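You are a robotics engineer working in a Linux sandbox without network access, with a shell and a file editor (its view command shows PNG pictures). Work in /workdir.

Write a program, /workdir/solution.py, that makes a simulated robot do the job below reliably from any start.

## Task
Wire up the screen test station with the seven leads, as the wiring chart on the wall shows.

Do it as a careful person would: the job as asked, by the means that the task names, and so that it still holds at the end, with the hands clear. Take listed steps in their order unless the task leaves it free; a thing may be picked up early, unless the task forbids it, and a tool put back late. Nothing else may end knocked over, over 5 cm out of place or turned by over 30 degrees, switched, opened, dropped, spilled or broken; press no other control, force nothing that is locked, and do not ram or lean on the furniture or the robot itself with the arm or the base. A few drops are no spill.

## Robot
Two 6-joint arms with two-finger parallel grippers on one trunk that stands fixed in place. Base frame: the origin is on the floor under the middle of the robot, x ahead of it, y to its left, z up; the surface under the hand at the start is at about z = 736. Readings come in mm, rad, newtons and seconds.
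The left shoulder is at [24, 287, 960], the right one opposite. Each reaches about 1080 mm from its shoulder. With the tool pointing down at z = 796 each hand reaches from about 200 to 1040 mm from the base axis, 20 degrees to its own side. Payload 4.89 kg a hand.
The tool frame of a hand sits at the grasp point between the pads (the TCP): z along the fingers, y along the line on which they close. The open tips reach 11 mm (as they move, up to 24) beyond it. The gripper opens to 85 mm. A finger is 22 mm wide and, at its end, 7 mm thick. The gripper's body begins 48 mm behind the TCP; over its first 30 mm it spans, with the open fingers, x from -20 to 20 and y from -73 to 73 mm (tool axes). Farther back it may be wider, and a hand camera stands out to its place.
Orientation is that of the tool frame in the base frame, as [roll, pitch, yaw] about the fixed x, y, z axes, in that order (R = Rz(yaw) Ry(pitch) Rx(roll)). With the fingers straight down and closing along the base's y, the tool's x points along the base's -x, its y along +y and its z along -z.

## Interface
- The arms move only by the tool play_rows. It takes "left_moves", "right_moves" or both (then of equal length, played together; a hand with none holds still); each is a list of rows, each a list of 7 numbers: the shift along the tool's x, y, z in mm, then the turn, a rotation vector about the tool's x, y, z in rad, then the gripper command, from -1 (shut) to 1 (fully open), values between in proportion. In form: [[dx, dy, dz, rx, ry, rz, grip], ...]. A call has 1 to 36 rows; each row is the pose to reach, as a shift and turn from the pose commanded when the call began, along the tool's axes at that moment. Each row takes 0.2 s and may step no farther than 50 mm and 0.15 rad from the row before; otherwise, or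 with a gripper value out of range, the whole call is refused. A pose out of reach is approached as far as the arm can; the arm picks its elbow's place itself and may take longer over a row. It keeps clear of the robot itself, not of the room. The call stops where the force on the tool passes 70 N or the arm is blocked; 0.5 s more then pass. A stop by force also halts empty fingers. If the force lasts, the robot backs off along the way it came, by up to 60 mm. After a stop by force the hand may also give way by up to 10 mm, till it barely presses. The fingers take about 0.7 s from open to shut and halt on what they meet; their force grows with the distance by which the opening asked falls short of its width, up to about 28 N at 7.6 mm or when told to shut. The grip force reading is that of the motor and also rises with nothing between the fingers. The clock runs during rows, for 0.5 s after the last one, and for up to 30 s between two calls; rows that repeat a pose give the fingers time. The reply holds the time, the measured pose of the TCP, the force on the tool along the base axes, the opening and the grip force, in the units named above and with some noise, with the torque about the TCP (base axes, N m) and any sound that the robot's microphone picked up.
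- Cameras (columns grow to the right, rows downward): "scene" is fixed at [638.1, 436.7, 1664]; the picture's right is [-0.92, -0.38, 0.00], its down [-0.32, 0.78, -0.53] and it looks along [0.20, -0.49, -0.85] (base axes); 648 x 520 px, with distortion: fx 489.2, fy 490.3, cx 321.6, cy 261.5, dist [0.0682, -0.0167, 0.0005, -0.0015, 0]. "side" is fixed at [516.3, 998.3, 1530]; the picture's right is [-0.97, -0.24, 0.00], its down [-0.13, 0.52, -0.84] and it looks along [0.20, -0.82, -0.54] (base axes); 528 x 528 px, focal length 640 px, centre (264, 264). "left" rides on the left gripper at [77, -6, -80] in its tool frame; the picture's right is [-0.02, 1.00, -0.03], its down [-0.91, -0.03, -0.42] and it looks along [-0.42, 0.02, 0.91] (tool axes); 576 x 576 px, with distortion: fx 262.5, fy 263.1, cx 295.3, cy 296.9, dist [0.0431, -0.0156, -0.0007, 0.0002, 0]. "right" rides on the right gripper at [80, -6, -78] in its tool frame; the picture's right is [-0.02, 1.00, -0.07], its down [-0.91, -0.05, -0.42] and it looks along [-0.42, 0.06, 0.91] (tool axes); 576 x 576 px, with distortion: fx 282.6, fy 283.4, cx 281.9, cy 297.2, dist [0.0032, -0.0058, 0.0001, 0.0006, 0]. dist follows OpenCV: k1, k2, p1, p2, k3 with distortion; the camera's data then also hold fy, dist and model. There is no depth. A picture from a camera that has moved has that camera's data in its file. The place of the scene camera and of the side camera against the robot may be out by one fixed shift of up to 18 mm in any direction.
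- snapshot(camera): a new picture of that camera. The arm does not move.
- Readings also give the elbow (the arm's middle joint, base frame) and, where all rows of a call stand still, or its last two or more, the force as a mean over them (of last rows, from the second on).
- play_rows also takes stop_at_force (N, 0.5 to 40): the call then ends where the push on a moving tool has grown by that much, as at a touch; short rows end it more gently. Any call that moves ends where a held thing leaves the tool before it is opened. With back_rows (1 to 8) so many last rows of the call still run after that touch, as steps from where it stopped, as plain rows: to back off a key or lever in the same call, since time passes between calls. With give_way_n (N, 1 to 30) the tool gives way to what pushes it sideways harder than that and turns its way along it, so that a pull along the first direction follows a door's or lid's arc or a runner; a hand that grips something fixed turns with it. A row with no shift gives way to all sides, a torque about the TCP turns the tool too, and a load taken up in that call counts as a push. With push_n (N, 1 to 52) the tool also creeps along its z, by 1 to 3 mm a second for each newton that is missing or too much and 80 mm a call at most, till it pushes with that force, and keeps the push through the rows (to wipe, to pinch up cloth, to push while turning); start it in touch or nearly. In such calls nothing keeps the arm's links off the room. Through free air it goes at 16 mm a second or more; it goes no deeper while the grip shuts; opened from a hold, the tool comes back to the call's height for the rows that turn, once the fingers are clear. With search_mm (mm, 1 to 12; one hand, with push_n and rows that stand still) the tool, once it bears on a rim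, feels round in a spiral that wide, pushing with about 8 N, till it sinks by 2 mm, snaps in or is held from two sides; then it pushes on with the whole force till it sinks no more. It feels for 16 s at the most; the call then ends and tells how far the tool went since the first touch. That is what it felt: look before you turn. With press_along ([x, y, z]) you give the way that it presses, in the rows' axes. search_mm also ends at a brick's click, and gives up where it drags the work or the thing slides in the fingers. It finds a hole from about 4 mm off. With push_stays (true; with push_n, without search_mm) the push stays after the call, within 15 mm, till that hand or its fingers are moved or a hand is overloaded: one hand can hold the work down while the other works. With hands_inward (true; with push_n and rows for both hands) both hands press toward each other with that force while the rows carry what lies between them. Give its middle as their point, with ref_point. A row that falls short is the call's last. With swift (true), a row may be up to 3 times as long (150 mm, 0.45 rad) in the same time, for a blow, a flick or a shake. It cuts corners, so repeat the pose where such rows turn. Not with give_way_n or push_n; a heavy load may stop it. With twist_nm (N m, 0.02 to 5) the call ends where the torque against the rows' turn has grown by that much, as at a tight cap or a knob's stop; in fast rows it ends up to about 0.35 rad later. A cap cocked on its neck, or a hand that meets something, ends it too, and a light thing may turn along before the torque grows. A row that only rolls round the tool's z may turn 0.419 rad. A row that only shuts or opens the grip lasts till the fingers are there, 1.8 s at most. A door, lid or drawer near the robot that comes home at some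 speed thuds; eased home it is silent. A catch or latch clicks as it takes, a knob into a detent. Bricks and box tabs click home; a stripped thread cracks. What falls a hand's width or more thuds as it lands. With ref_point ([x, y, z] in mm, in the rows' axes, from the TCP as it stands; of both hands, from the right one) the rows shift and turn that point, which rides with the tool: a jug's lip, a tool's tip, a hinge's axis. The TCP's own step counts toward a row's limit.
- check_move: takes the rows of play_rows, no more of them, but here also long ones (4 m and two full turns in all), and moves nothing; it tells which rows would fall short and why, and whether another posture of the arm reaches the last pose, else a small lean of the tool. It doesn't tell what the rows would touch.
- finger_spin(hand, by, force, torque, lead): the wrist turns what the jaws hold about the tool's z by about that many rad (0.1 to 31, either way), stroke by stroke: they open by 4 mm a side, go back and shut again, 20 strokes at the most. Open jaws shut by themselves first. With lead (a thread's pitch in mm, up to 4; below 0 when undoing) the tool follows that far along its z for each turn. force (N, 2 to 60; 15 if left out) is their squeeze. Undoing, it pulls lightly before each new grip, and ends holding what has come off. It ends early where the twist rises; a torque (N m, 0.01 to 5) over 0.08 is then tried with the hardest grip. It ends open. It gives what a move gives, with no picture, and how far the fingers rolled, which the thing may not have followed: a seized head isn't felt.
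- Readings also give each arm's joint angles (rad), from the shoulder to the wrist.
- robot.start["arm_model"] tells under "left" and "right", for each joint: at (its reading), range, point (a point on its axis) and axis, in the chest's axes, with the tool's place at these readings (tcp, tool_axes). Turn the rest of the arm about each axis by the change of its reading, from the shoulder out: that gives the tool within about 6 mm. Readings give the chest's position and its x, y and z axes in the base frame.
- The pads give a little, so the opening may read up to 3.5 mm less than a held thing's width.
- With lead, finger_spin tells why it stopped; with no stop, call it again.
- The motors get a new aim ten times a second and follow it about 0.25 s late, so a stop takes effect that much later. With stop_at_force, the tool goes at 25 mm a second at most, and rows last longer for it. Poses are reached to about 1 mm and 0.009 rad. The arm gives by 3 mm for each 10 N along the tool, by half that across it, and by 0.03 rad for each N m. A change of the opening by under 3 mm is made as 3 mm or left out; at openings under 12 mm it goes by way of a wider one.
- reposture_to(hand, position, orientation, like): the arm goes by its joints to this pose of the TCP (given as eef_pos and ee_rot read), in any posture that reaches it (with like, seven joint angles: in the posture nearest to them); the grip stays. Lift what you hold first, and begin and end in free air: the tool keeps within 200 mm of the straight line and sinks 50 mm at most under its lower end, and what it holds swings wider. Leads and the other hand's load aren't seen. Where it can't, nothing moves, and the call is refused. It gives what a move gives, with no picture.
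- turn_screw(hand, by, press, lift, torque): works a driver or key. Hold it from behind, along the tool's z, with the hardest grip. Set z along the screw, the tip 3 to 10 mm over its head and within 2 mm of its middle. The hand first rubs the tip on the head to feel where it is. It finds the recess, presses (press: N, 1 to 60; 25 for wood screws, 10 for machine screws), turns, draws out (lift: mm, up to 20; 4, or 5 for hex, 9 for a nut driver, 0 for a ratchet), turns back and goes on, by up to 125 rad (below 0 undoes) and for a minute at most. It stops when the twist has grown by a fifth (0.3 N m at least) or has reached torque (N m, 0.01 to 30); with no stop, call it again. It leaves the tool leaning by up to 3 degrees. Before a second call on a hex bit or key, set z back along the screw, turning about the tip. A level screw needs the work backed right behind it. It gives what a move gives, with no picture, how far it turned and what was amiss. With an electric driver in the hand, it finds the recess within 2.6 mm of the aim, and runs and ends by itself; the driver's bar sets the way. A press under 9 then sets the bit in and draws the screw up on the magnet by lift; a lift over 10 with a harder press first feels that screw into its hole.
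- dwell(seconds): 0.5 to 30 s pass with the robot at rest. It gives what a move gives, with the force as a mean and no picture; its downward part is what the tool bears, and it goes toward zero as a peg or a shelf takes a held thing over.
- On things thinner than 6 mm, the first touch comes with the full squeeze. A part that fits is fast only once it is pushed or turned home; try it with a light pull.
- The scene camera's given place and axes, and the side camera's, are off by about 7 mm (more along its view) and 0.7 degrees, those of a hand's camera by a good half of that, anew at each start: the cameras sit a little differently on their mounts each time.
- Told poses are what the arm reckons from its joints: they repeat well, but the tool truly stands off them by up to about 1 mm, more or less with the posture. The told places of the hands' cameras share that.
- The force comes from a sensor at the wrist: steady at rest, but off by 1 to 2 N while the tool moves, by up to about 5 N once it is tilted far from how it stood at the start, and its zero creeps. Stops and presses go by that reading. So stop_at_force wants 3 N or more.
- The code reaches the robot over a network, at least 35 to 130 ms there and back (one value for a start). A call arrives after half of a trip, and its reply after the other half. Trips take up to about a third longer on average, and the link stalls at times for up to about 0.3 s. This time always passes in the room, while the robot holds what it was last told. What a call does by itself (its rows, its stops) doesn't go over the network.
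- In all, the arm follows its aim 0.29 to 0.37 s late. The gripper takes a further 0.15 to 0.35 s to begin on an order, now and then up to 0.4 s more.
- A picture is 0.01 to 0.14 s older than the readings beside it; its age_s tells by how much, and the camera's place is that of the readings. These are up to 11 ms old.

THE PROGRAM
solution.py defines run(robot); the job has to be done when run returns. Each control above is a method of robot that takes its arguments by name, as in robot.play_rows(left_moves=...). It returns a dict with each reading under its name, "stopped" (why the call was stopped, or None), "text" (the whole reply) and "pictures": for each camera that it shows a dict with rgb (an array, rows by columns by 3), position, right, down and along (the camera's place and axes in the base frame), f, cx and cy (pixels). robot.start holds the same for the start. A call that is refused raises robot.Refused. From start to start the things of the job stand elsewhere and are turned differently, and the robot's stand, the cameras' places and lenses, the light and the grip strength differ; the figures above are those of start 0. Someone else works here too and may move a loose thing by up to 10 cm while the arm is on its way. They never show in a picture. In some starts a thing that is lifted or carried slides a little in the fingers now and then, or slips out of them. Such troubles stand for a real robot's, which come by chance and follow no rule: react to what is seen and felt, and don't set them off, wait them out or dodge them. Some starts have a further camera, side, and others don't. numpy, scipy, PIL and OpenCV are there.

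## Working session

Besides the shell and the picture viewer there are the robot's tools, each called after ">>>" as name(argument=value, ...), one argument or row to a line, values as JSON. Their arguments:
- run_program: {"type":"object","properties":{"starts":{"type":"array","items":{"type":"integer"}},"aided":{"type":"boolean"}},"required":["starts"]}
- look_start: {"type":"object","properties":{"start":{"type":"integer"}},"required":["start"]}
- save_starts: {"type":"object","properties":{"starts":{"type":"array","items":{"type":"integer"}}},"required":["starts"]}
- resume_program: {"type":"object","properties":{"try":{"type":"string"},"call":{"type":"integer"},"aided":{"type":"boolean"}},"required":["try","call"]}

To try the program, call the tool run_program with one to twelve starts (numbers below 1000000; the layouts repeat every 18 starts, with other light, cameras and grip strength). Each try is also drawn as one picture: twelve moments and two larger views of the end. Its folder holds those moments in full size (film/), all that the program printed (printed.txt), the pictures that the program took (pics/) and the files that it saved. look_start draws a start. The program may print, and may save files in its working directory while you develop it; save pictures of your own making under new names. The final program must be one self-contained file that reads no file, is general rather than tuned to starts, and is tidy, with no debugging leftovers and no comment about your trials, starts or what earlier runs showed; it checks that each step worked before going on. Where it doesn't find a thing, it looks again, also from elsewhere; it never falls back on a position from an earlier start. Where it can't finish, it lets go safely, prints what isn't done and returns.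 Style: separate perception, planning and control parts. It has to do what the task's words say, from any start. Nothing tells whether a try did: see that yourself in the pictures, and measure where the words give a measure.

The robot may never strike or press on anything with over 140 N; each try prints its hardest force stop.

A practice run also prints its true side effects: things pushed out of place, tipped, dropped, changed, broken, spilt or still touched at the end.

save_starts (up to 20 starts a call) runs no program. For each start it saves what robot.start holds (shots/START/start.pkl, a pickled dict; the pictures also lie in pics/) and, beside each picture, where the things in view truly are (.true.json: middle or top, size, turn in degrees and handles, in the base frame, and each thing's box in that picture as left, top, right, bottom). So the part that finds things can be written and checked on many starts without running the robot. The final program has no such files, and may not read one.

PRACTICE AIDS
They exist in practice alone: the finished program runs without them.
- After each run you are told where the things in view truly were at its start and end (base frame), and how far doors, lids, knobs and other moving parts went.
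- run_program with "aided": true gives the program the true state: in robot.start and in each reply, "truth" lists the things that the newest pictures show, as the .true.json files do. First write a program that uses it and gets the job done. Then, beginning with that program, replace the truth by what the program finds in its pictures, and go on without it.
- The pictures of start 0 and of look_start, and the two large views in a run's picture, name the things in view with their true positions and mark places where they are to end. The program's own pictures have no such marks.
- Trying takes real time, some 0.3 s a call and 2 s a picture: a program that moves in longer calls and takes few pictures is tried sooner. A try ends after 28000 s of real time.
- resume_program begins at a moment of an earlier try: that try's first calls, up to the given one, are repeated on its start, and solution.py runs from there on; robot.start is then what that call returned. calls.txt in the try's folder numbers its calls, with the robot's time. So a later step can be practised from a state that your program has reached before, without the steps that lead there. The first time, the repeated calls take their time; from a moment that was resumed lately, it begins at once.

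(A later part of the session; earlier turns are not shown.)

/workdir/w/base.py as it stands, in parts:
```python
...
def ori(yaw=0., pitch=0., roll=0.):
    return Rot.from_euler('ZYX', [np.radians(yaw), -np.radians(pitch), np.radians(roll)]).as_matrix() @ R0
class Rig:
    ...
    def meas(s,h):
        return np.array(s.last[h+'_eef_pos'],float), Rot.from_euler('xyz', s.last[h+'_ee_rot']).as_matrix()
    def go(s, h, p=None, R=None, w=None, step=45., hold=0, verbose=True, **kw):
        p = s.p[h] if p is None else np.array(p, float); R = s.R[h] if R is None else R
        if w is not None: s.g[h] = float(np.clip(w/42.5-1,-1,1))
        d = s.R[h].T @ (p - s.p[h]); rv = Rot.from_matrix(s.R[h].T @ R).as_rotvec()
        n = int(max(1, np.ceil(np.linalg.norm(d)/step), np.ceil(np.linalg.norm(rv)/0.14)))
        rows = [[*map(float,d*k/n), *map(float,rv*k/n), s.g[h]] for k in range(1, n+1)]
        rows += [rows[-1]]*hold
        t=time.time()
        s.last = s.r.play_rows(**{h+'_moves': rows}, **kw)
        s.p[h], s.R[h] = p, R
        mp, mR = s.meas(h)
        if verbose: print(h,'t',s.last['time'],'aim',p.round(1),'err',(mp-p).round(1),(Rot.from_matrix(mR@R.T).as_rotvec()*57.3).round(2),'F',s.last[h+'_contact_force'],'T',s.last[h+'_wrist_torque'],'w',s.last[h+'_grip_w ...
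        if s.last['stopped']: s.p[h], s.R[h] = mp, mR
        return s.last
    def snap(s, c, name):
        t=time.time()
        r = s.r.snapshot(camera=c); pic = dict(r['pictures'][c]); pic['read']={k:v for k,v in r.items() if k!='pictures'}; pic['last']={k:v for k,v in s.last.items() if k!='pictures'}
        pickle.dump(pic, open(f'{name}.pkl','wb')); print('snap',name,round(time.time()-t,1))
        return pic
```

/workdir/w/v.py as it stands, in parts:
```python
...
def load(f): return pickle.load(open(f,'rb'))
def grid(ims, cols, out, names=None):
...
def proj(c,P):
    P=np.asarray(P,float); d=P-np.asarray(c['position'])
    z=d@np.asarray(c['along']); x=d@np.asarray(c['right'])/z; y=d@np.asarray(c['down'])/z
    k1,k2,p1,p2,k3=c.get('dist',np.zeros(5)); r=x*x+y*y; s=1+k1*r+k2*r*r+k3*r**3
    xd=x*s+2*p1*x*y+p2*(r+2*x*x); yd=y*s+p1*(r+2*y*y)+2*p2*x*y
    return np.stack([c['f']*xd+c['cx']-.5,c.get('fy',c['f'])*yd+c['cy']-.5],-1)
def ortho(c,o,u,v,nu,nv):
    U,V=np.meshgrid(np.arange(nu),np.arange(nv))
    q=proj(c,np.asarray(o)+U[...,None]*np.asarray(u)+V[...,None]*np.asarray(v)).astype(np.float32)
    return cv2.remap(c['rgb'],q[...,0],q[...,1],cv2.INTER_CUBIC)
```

View /workdir/w/o.png

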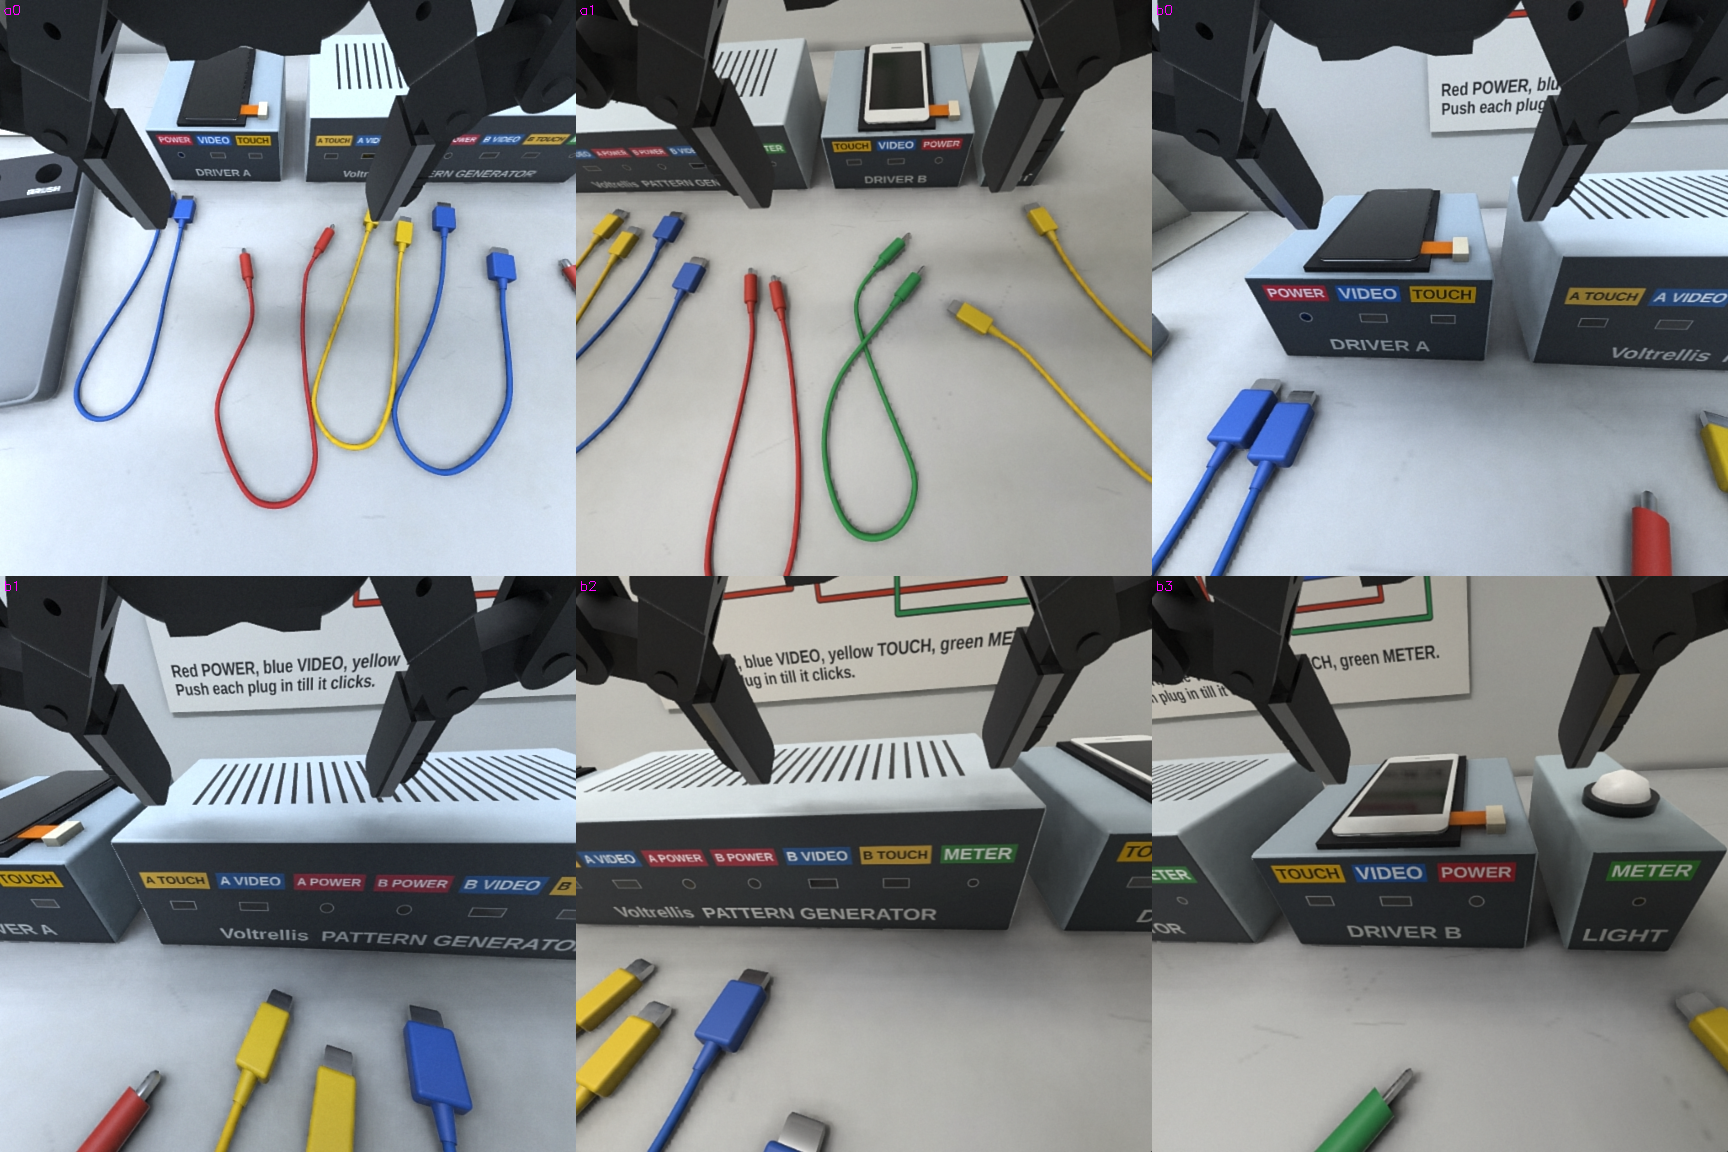

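View /workdir/w/o2.png

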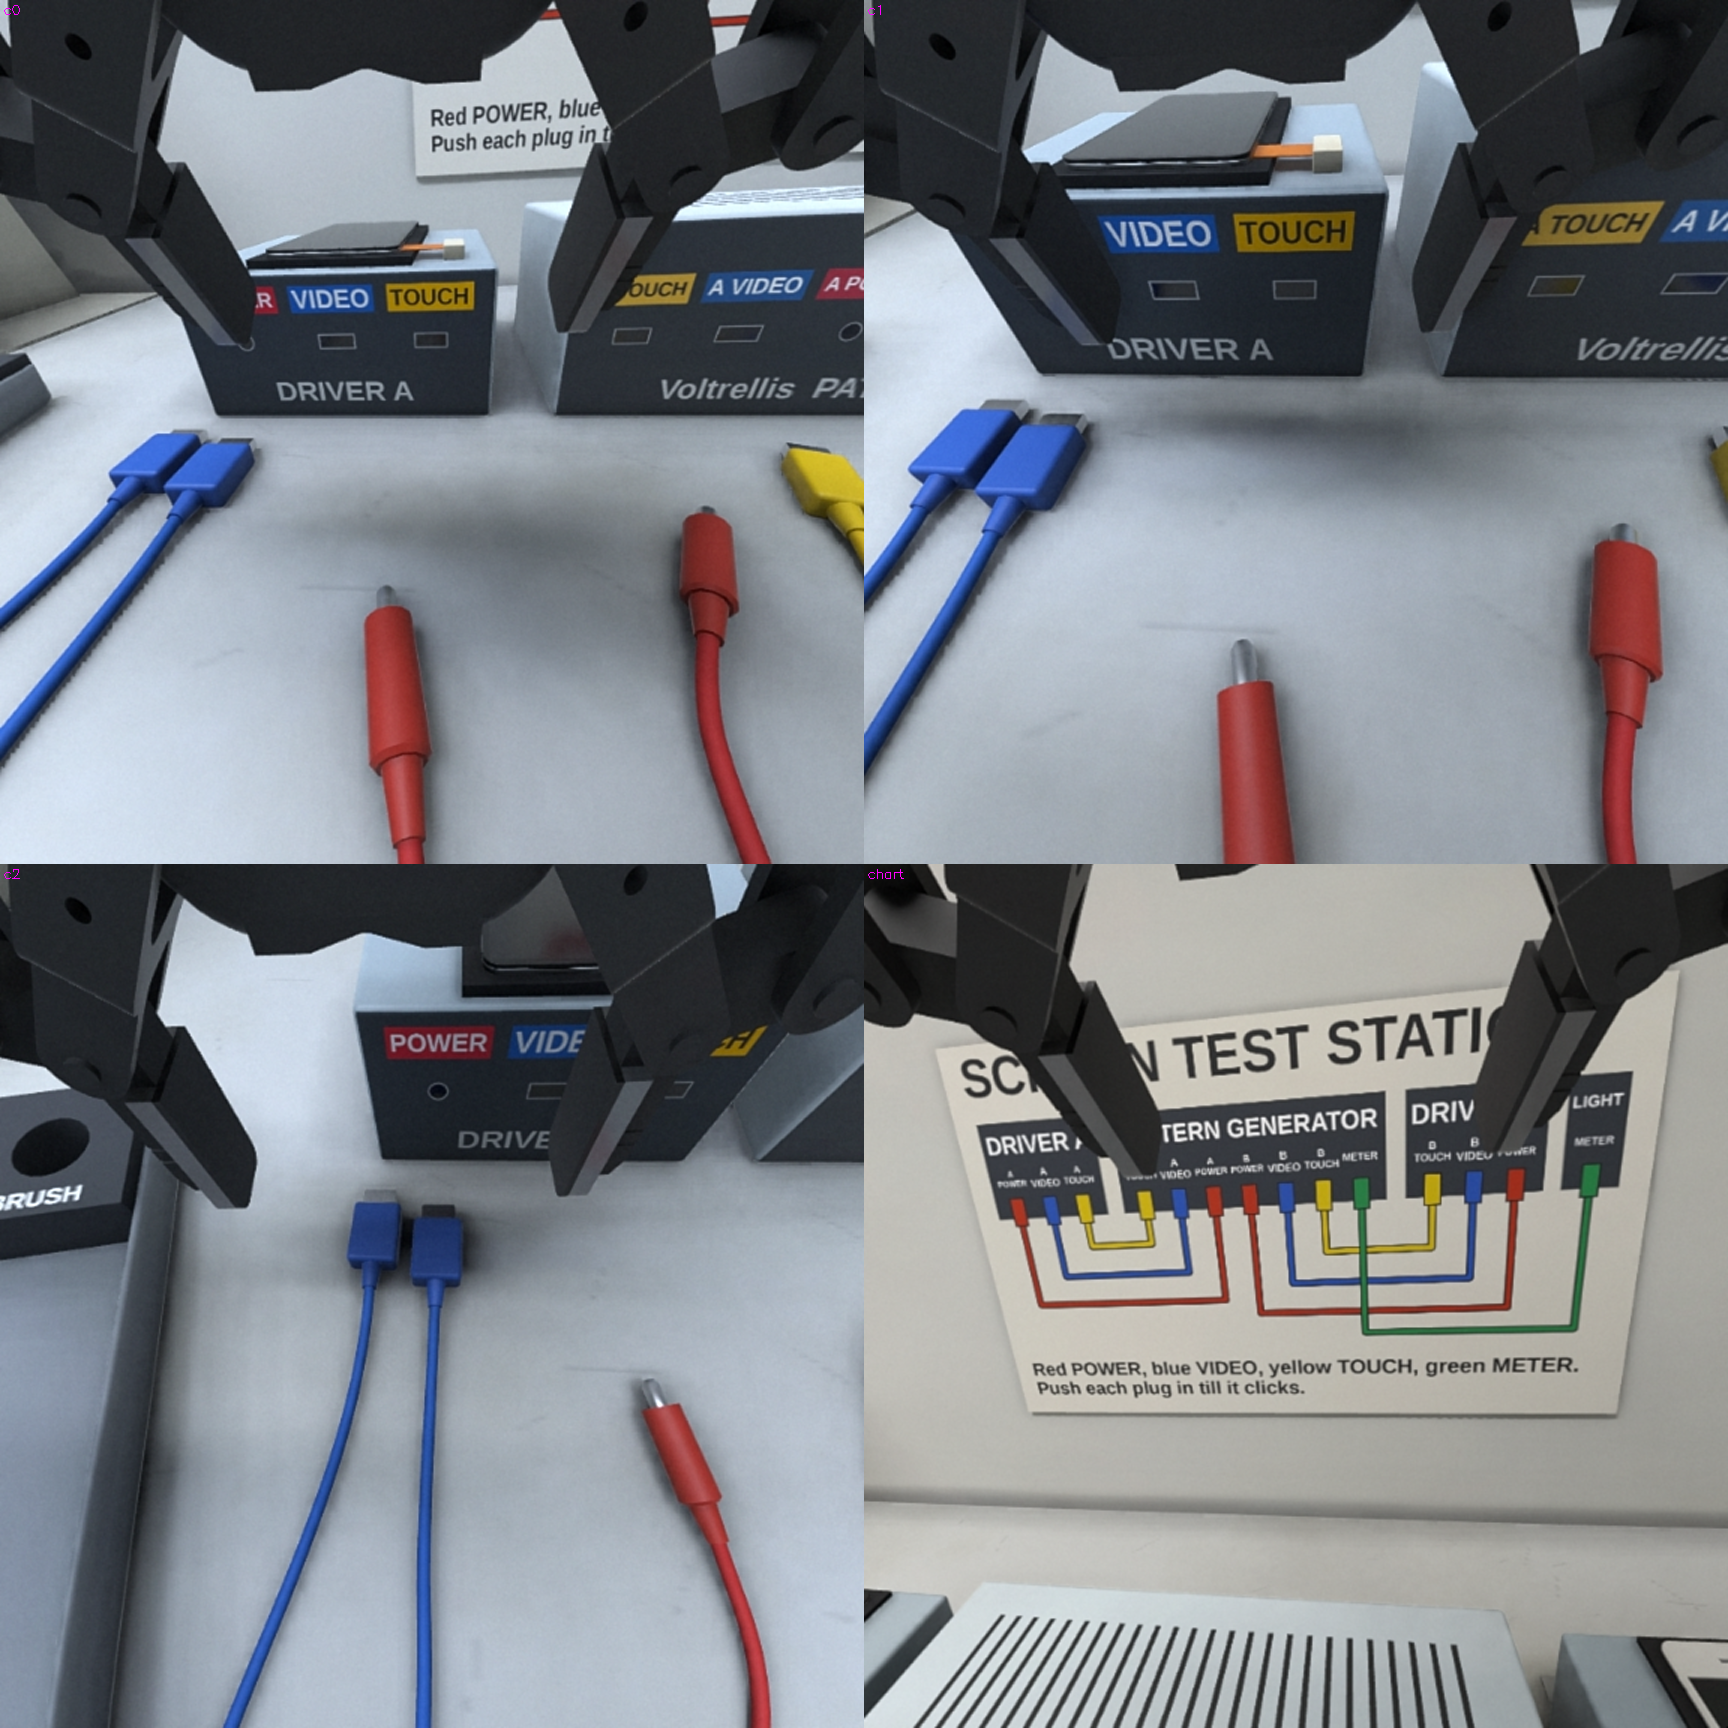

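```bash
cd /workdir; cat >> w/v.py <<'E'
def ray(c,uv):
    K=np.array([[c['f'],0,c['cx']-.5],[0,c.get('fy',c['f']),c['cy']-.5],[0,0,1]])
    q=cv2.undistortPoints(np.asarray(uv,float).reshape(-1,1,2),K,np.asarray(c.get('dist',np.zeros(5)),float)).reshape(-1,2)
    d=q[:,:1]*c['right']+q[:,1:]*c['down']+c['along']
    return (d/np.linalg.norm(d,axis=1,keepdims=True)).squeeze()
def tri(obs):
    A=np.zeros((3,3));b=np.zeros(3)
    for c,uv in obs:
        d=ray(c,uv);M=np.eye(3)-np.outer(d,d);A+=M;b+=M@c['position']
    P=np.linalg.solve(A,b)
    return P,[(proj(c,P)-uv).round(1) for c,uv in obs]
E
cat > w/t1.py <<'E'
import sys; sys.path.insert(0,'w')
from v import *
L=lambda k:load(f'runs/002_start0/{k}.pkl')
def px(x,y,s=1): return np.array([575-((x+.5)/s-.5),575-((y+.5)/s-.5)])
print(tri([(L('a0'),px(218,155.5)),(L('b0'),px(1373-1152,318)),(L('c0'),px(336,341,1.5)),(L('c1'),px(1175-864,290,1.5))]))
print(tri([(L('a0'),px(181,155)),(L('b0'),px(1305.5-1152,317)),(L('c2'),px(437.5,1091-864,1.5))]))
print(tri([(L('a1'),px(895-576,160.5)),(L('b3'),px(1395.5-1152,901-576))]))
print(tri([(L('a0'),px(489,155.5)),(L('b1'),px(487,912.5-576))]))
ims=[ortho(L('c2'),[850,310,742],[0,-.15,0],[-.15,0,0],600,600),ortho(L('c2'),[780,230,742],[0,-.15,0],[-.15,0,0],600,600),ortho(L('b1'),[820,70,742],[0,-.15,0],[-.15,0,0],600,600)]
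grid(ims,3,'w/o.png')
E
python3 w/t1.py
```

```text
(array([845.89903325, 212.75866178, 774.61259139]), [array([-0.1,  0.1]), array([ 0.5, -0.1]), array([-0.3, -0. ]), array([ 0.1, -0.1])])
(array([849.40801134, 253.56725634, 774.03572047]), [array([-0.1,  0.4]), array([0.4, 0.2]), array([ 0.1, -1.1])])
(array([ 819.76543453, -269.32047439,  774.21873929]), [array([-0.1, -0.9]), array([0.1, 1.5])])
(array([819.07417956, -58.79079083, 783.66223148]), [array([ 0.3, -0.1]), array([-0.7,  0.1])])
```

```bash
cd /workdir; cat w/base.py > solution.py; cat >> solution.py <<'E'
def run(robot):
    g = Rig(robot); h='left'
    g.go(h,[780,150,790],ori(),w=15,hold=4)
    g.go(h,[780,150,750],stop_at_force=4)
    g.go(h,[780,150,790])
    def job(tag,c,yaw,sock,syaw):
        a=np.array([np.cos(np.radians(yaw)),np.sin(np.radians(yaw)),0])
        p=np.array([c[0],c[1],761.5])-3*a
        g.go(h,p+[0,0,50],ori(yaw),w=40,hold=3); g.snap(h,tag+'0')
        g.go(h,p,step=20)
        g.snap(h,tag+'1')
        g.go(h,w=0,hold=2)
        g.snap(h,tag+'2')
        g.go(h,p+[0,0,50],step=15)
        g.snap(h,tag+'3')
        n=np.array([np.cos(np.radians(syaw)),np.sin(np.radians(syaw)),0])
        q=np.array(sock)+[0,0,19.5]-n*(26+12)
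        g.go(h,q,ori(syaw),step=20)
        g.snap(h,tag+'4')
        g.go(h,q+n*20,step=3,stop_at_force=4)
        g.snap(h,tag+'5')
        g.go(h,hold=5,push_n=25,search_mm=5,press_along=[-1,0,0])
        g.p[h],_=g.meas(h)
        g.snap(h,tag+'6')
        g.go(h,w=32,hold=2)
        g.snap(h,tag+'7')
        g.go(h,g.p[h]+[-5,0,60],step=20)
        g.snap(h,tag+'8')
    job('r',[728,182],9,[849.4,253.6,774],-5)
    job('b',[718,-64],-15,[819,-58.8,783.6],-5)
E
```

```text
(no output)
```

>>> run_program(
  starts=[0],
  aided=true,
)

```text
start 0: the program ran to its end; ended at 57 s after 39 calls; force stops 0; side effects: none; picture: runs/003_start0/film.png
truly, at the start (base frame, mm): blue video lead middle [684.0, 284.0, 739.0]; blue plug middle [809.0, 279.0, 742.0], turned -95.0 degrees; blue plug middle [801.0, 254.0, 742.0], turned -94.0 degrees; red power lead middle [625.0, 155.0, 739.0]; red plug middle [728.0, 182.0, 742.0], turned -81.0 degrees; red plug middle [755.0, 101.0, 742.0], turned -121.0 degrees; yellow touch lead middle [658.0, 74.0, 739.0]; yellow plug middle [786.0, 45.0, 741.0], turned -113.0 degrees; yellow plug middle [760.0, 18.0, 741.0], turned -107.0 degrees; blue video lead middle [636.0, 1.0, 739.0]; blue plug middle [776.0, -26.0, 742.0], turned -103.0 degrees; blue plug middle [718.0, -64.0, 742.0], turned -105.0 degrees; red power lead middle [577.0, -153.0, 739.0]; red plug middle [702.0, -127.0, 742.0], turned -81.0 degrees; red plug middle [694.0, -153.0, 742.0], turned -73.0 degrees; green meter lead middle [610.0, -232.0, 740.0]
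truly, at the end (base frame, mm): blue video lead middle [684.0, 284.0, 739.0]; blue plug middle [809.0, 279.0, 742.0], turned -95.0 degrees; blue plug middle [801.0, 254.0, 742.0], turned -94.0 degrees; red power lead middle [700.0, 237.0, 749.0]; red plug middle [837.0, 253.0, 776.0], turned -95.0 degrees; red plug middle [759.0, 102.0, 742.0], turned -151.0 degrees; yellow touch lead middle [659.0, 74.0, 739.0]; yellow plug middle [786.0, 45.0, 741.0], turned -113.0 degrees; yellow plug middle [760.0, 18.0, 741.0], turned -107.0 degrees; blue video lead middle [673.0, -35.0, 739.0]; blue plug middle [787.0, -25.0, 742.0], turned -107.0 degrees; blue plug middle [800.0, -60.0, 742.0], turned -91.0 degrees; red power lead middle [577.0, -153.0, 739.0]; red plug middle [702.0, -127.0, 742.0], turned -81.0 degrees; red plug middle [694.0, -153.0, 742.0], turned -73.0 degrees; green meter lead middle [610.0, -232.0, 740.0]
1, 0.1] T [0.01, -0.07, 0.01] w 31.9 0.2 stop None pics [] 1.1 ["left joints allow a turn about the tool's z of: [2.967, -2.967]"]
snap r7 0.7
left t 24.3 aim [831.1 253.9 855.3] err [ 0.  -0.6 -0.3] [0. 0. 0.] F [0.0, -0.4, 0.1] T [0.07, 0.01, 0.0] w 31.9 0.0 stop None pics [] 0.7 ["left joints allow a turn about the tool's z of: [2.967, -2.967]"]
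snap r8 0.6
left t 27.3 aim [715.1 -63.2 811.5] err [ 0.4 -0.3 -0.5] [-0.03  0.24  0.18] F [0.0, 0.0, 0.2] T [0.01, 0.01, 0.01] w 40.1 0.0 stop None pics [] 1.4 ["left joints allow a turn about the tool's z of: [3.142, -2.793]"]
snap b0 0.6
left t 28.6 aim [715.1 -63.2 761.5] err [ 0.2 -0.2 -0.5] [-0.01  0.3   0.18] F [-0.3, -0.1, 0.6] T [0.01, -0.03, 0.02] w 40.1 0.0 stop None pics [] 0.6 ["left joints allow a turn about the tool's z of: [3.142, -2.793]"]
snap b1 0.7
left t 30.6 aim [715.1 -63.2 761.5] err [ 0.3 -0.2  0. ] [-0.03  0.24  0.18] F [0.5, 0.1, 1.1] T [0.04, 0.03, 0.01] w 19.2 27.7 stop None pics [] 1.4 ["left joints allow a turn about the tool's z of: [3.142, -2.793]"]
snap b2 0.6
left t 32.2 aim [715.1 -63.2 811.5] err [ 0.2 -0.4 -0.7] [-0.01  0.3   0.18] F [-0.3, -0.3, -0.8] T [0.04, -0.05, 0.0] w 19.2 28.2 stop None pics [] 2.2 ["left joints allow a turn about the tool's z of: [3.142, -2.793]"]
snap b3 0.7
left t 33.8 aim [781.1 -55.5 803.1] err [0.2 0.6 0.1] [-0.22 -0.1  -0.13] F [-0.5, -0.4, 0.1] T [0.03, -0.07, 0.0] w 19.2 27.7 stop None pics [] 2.4 ["left joints allow a turn about the tool's z of: [3.316, -2.618]"]
snap b4 0.9
left t 35.9 aim [801.1 -57.2 803.1] err [ 0.2 -0.2 -0.7] [-0.21  0.02 -0.13] F [-0.4, -0.3, -0.1] T [0.03, -0.04, 0.01] w 19.2 28.0 stop None pics [] 3.1 ["left joints allow a turn about the tool's z of: [3.316, -2.618]"]
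snap b5 0.7
left t 53.5 aim [801.1 -57.2 803.1] err [ 3.3 -2.3  5.1] [ 0.06  0.4  -0.02] F [-8.4, 3.6, 0.1] T [0.03, 0.15, 0.13] w 19.2 27.5 stop None pics [] 25.1 ["left joints allow a turn about the tool's z of: [3.316, -2.618]", 'the left tool went since the first touch: [-0.1, -2.0, 5.6]']
snap b6 0.7
left t 55.7 aim [804.4 -59.5 808.2] err [0. 0. 0.] [ 0.06  0.4  -0.02] F [0.0, 0.4, 0.3] T [-0.06, 0.01, 0.01] w 32.4 0.1 stop None pics [] 1.5 ["left joints allow a turn about the tool's z of: [3.316, -2.618]"]
snap b7 0.7
left t 57.3 aim [799.4 -59.5 868.2] err [ 2.3 -1.2  0.3] [ 0.21 -0.02 -0.02] F [0.1, -0.2, -0.4] T [0.01, 0.04, 0.01] w 32.4 0.1 stop None pics [] 0.8 ["left joints allow a turn about the tool's z of: [3.316, -2.618]"]
snap b8 0.7
```

```bash
cd /workdir; grep -v ^snap runs/003_start0/printed.txt | sed 's/\["left joints[^"]*"//' | head -13; sed -i "s/('left_','right_','chest','time')/('left_','right_','chest','time','left joints','right joints')/" w/base.py; python3 -c "
import sys; sys.path.insert(0,'w')
from v import *
n=[t+str(k) for t in 'rb' for k in (1,2,4,5,6,8)]
grid([cv2.resize(load(f'runs/003_start0/{k}.pkl')['rgb'][::-1,::-1][60:360,150:450],None,fx=1.4,fy=1.4,interpolation=cv2.INTER_CUBIC) for k in n],4,'w/o.png',n)
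"
```

```text
left t 3.1 aim [780. 150. 790.] err [ 0.4  0.6 -0.2] [-0.09 -0.11  0.09] F [-0.3, 0.1, -0.5] T [-0.02, -0.03, 0.02] w 15.1 0.0 stop None pics [] 1.5 ]
left t 5.2 aim [780. 150. 750.] err [ 0.4  0.5 11.4] [-0.09 -0.    0.09] F [-0.7, -0.2, 1.8] T [0.03, 0.01, 0.01] w 15.1 0.0 stop stopped in row 1 (left hand): the force on the tool changed by as much as was asked; the commanded pose now lies on the row's line, as far along as the tool got pics [] 1.1 , "stopped in row 1 (left hand): the force on the tool changed by as much as was asked; the commanded pose now lies on the row's line, as far along as the tool got"]
left t 6.1 aim [780. 150. 790.] err [0.  0.3 0.1] [ 0.   -0.11  0.  ] F [0.0, -0.4, -0.2] T [0.05, 0.0, 0.01] w 15.1 0.1 stop None pics [] 0.7 ]
left t 7.8 aim [725.  181.5 811.5] err [-0.4 -0.2 -0.1] [ 0.33 -0.06  0.09] F [0.0, -0.1, 0.0] T [0.01, 0.01, 0.0] w 40.3 0.1 stop None pics [] 0.7 ]
left t 9.1 aim [725.  181.5 761.5] err [-0.1  0.1  0. ] [0.32 0.05 0.09] F [-0.2, -0.5, 0.2] T [0.06, -0.01, 0.03] w 40.3 0.0 stop None pics [] 0.7 ]
left t 10.9 aim [725.  181.5 761.5] err [-0.1  0.1  0.1] [0.32 0.05 0.09] F [0.0, -0.4, 1.0] T [0.01, 0.02, 0.04] w 11.3 27.4 stop None pics [] 1.3 ]
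left t 12.4 aim [725.  181.5 811.5] err [ 0.2 -0.1  0.5] [ 0.33 -0.06  0.09] F [0.0, 0.0, -0.3] T [0.0, 0.02, 0.0] w 11.3 27.4 stop None pics [] 2.1 ]
left t 14.4 aim [811.5 256.9 793.5] err [-0.4 -0.1  0.7] [ 0.17 -0.42  0.1 ] F [-0.5, -0.5, 0.4] T [0.06, -0.07, 0.01] w 11.3 27.5 stop None pics [] 3.1 ]
left t 16.4 aim [831.5 255.2 793.5] err [-6.6  0.   0.4] [-0.09  0.01  0.1 ] F [-0.1, -1.5, -0.6] T [0.03, 0.01, -0.01] w 11.3 28.2 stop stopped in row 7 (left hand): the force on the tool changed by as much as was asked; the commanded pose now lies on the row's line, as far along as the tool got pics [] 3.9 , "stopped in row 7 (left hand): the force on the tool changed by as much as was asked; the commanded pose now lies on the row's line, as far along as the tool got"]
left t 21.0 aim [824.9 255.2 793.9] err [11.2 -1.3  1.4] [0.91 5.33 0.38] F [-1.2, -1.2, 0.1] T [0.03, -0.01, -0.01] w 11.3 28.1 stop stopped in row 6 (left hand): it sank and bears again, or is held from two sides; the commanded pose is now the measured one pics [] 7.2 , 'the left tool went since the first touch: [8.9, -1.1, 1.3]', 'heard: snap', 'stopped in row 6 (left hand): it sank and bears again, or is held from two sides; the commanded pose is now the measured one']
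left t 22.8 aim [836.1 253.9 795.3] err [0. 0. 0.] [0. 0. 0.] F [-0.5, -0.1, 0.1] T [0.01, -0.07, 0.01] w 31.9 0.2 stop None pics [] 1.1 ]
left t 24.3 aim [831.1 253.9 855.3] err [ 0.  -0.6 -0.3] [0. 0. 0.] F [0.0, -0.4, 0.1] T [0.07, 0.01, 0.0] w 31.9 0.0 stop None pics [] 0.7 ]
left t 27.3 aim [715.1 -63.2 811.5] err [ 0.4 -0.3 -0.5] [-0.03  0.24  0.18] F [0.0, 0.0, 0.2] T [0.01, 0.01, 0.01] w 40.1 0.0 stop None pics [] 1.4 ]
```

View /workdir/w/o.png

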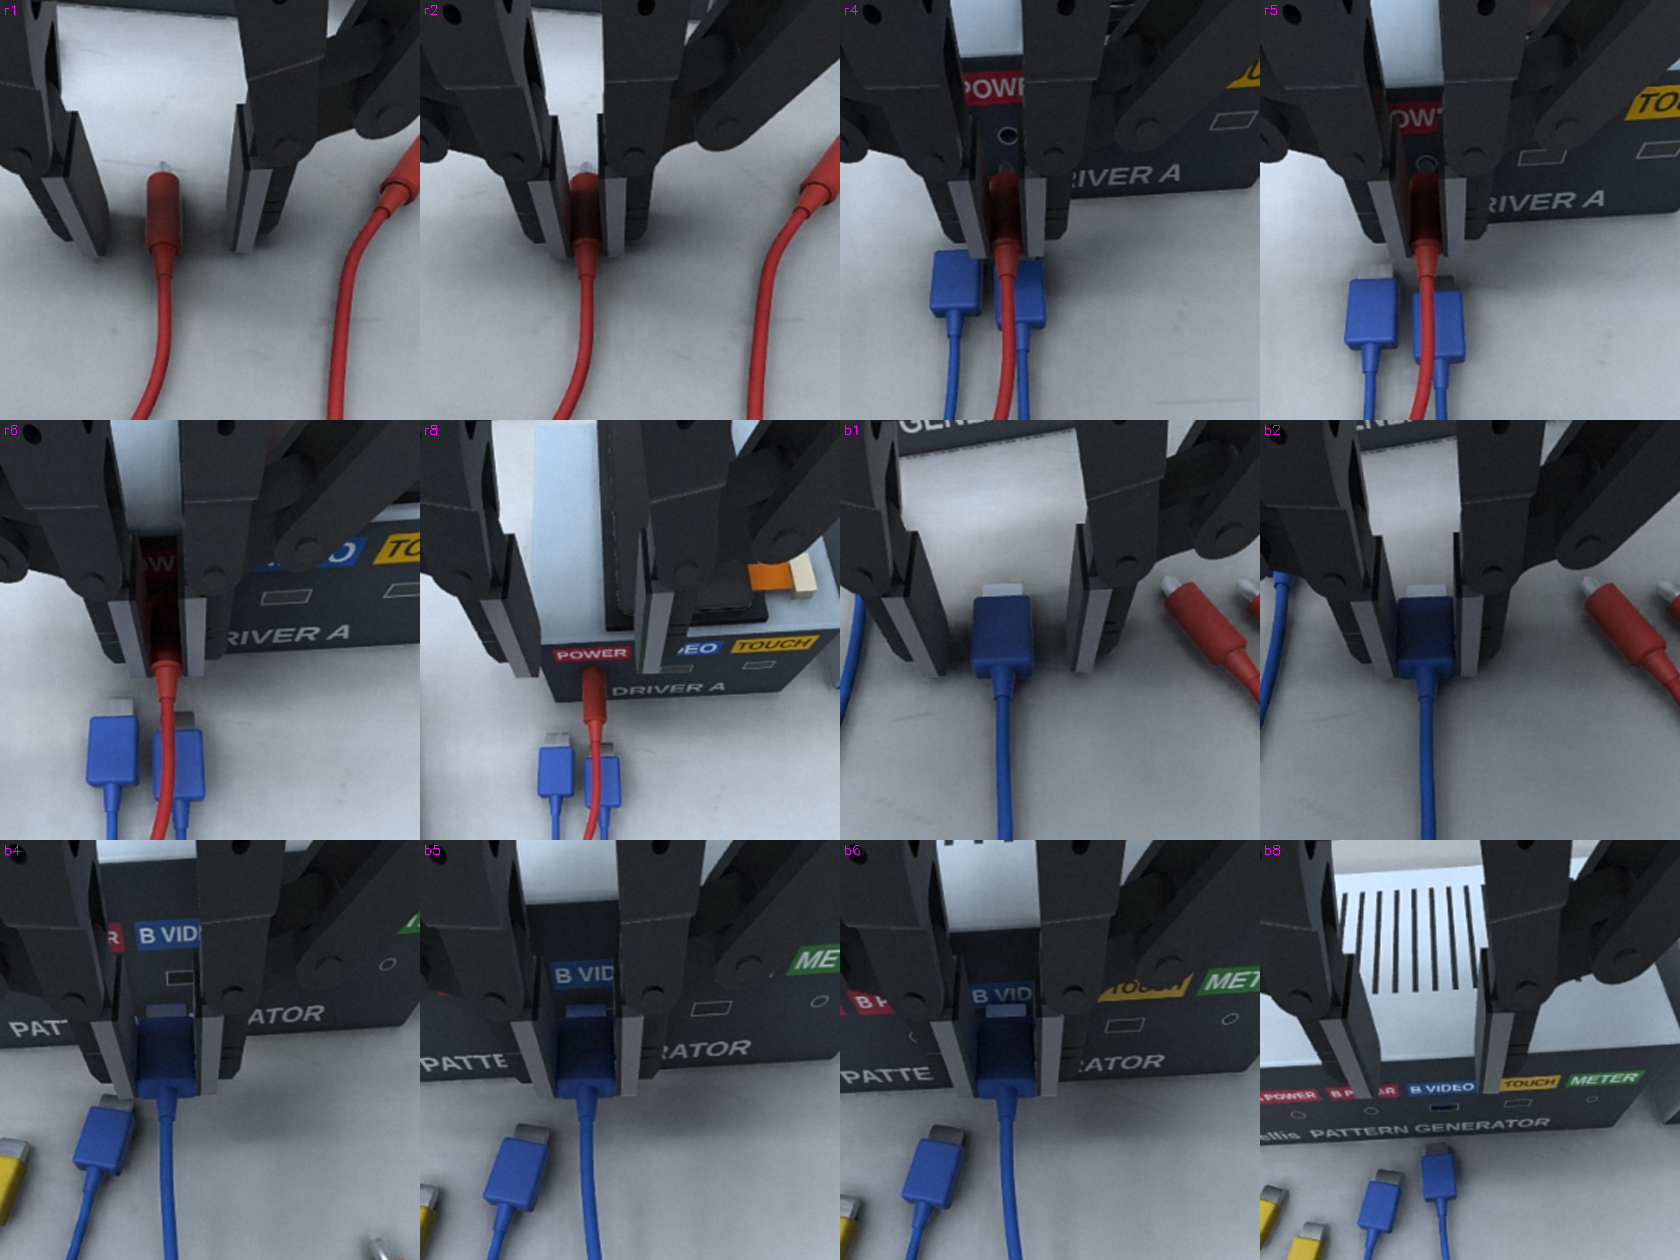

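```bash
cd /workdir; cat >> w/base.py <<'E'
    def both(s, aims, hold=1):
        n=1; D={}
        for h,(p,R) in aims.items():
            p=np.array(p,float); d = s.R[h].T @ (p - s.p[h]); rv = Rot.from_matrix(s.R[h].T @ R).as_rotvec(); D[h]=(d,rv)
            n = int(max(n, np.ceil(np.linalg.norm(d)/45), np.ceil(np.linalg.norm(rv)/0.14))); s.p[h],s.R[h]=p,R
        s.last=s.r.play_rows(**{h+'_moves':[[*map(float,d*min(k,n)/n), *map(float,rv*min(k,n)/n), s.g[h]] for k in range(1,n+1+hold)] for h,(d,rv) in D.items()})
        if s.last['stopped']: print(s.last['stopped'])
E
cat w/base.py > solution.py; cat >> solution.py <<'E'
def run(robot):
    g = Rig(robot)
    for i,(yl,yr) in enumerate(((330,-60),(200,-200),(60,-330))):
        g.both({'left':([720,yl,940],ori(0,20)),'right':([720,yr,940],ori(0,20))})
        g.snap('left',f'l{i}'); g.snap('right',f'r{i}')
E
sed -i "s/; print('snap',name,round(time.time()-t,1))//" solution.py w/base.py
```

```text
(no output)
```

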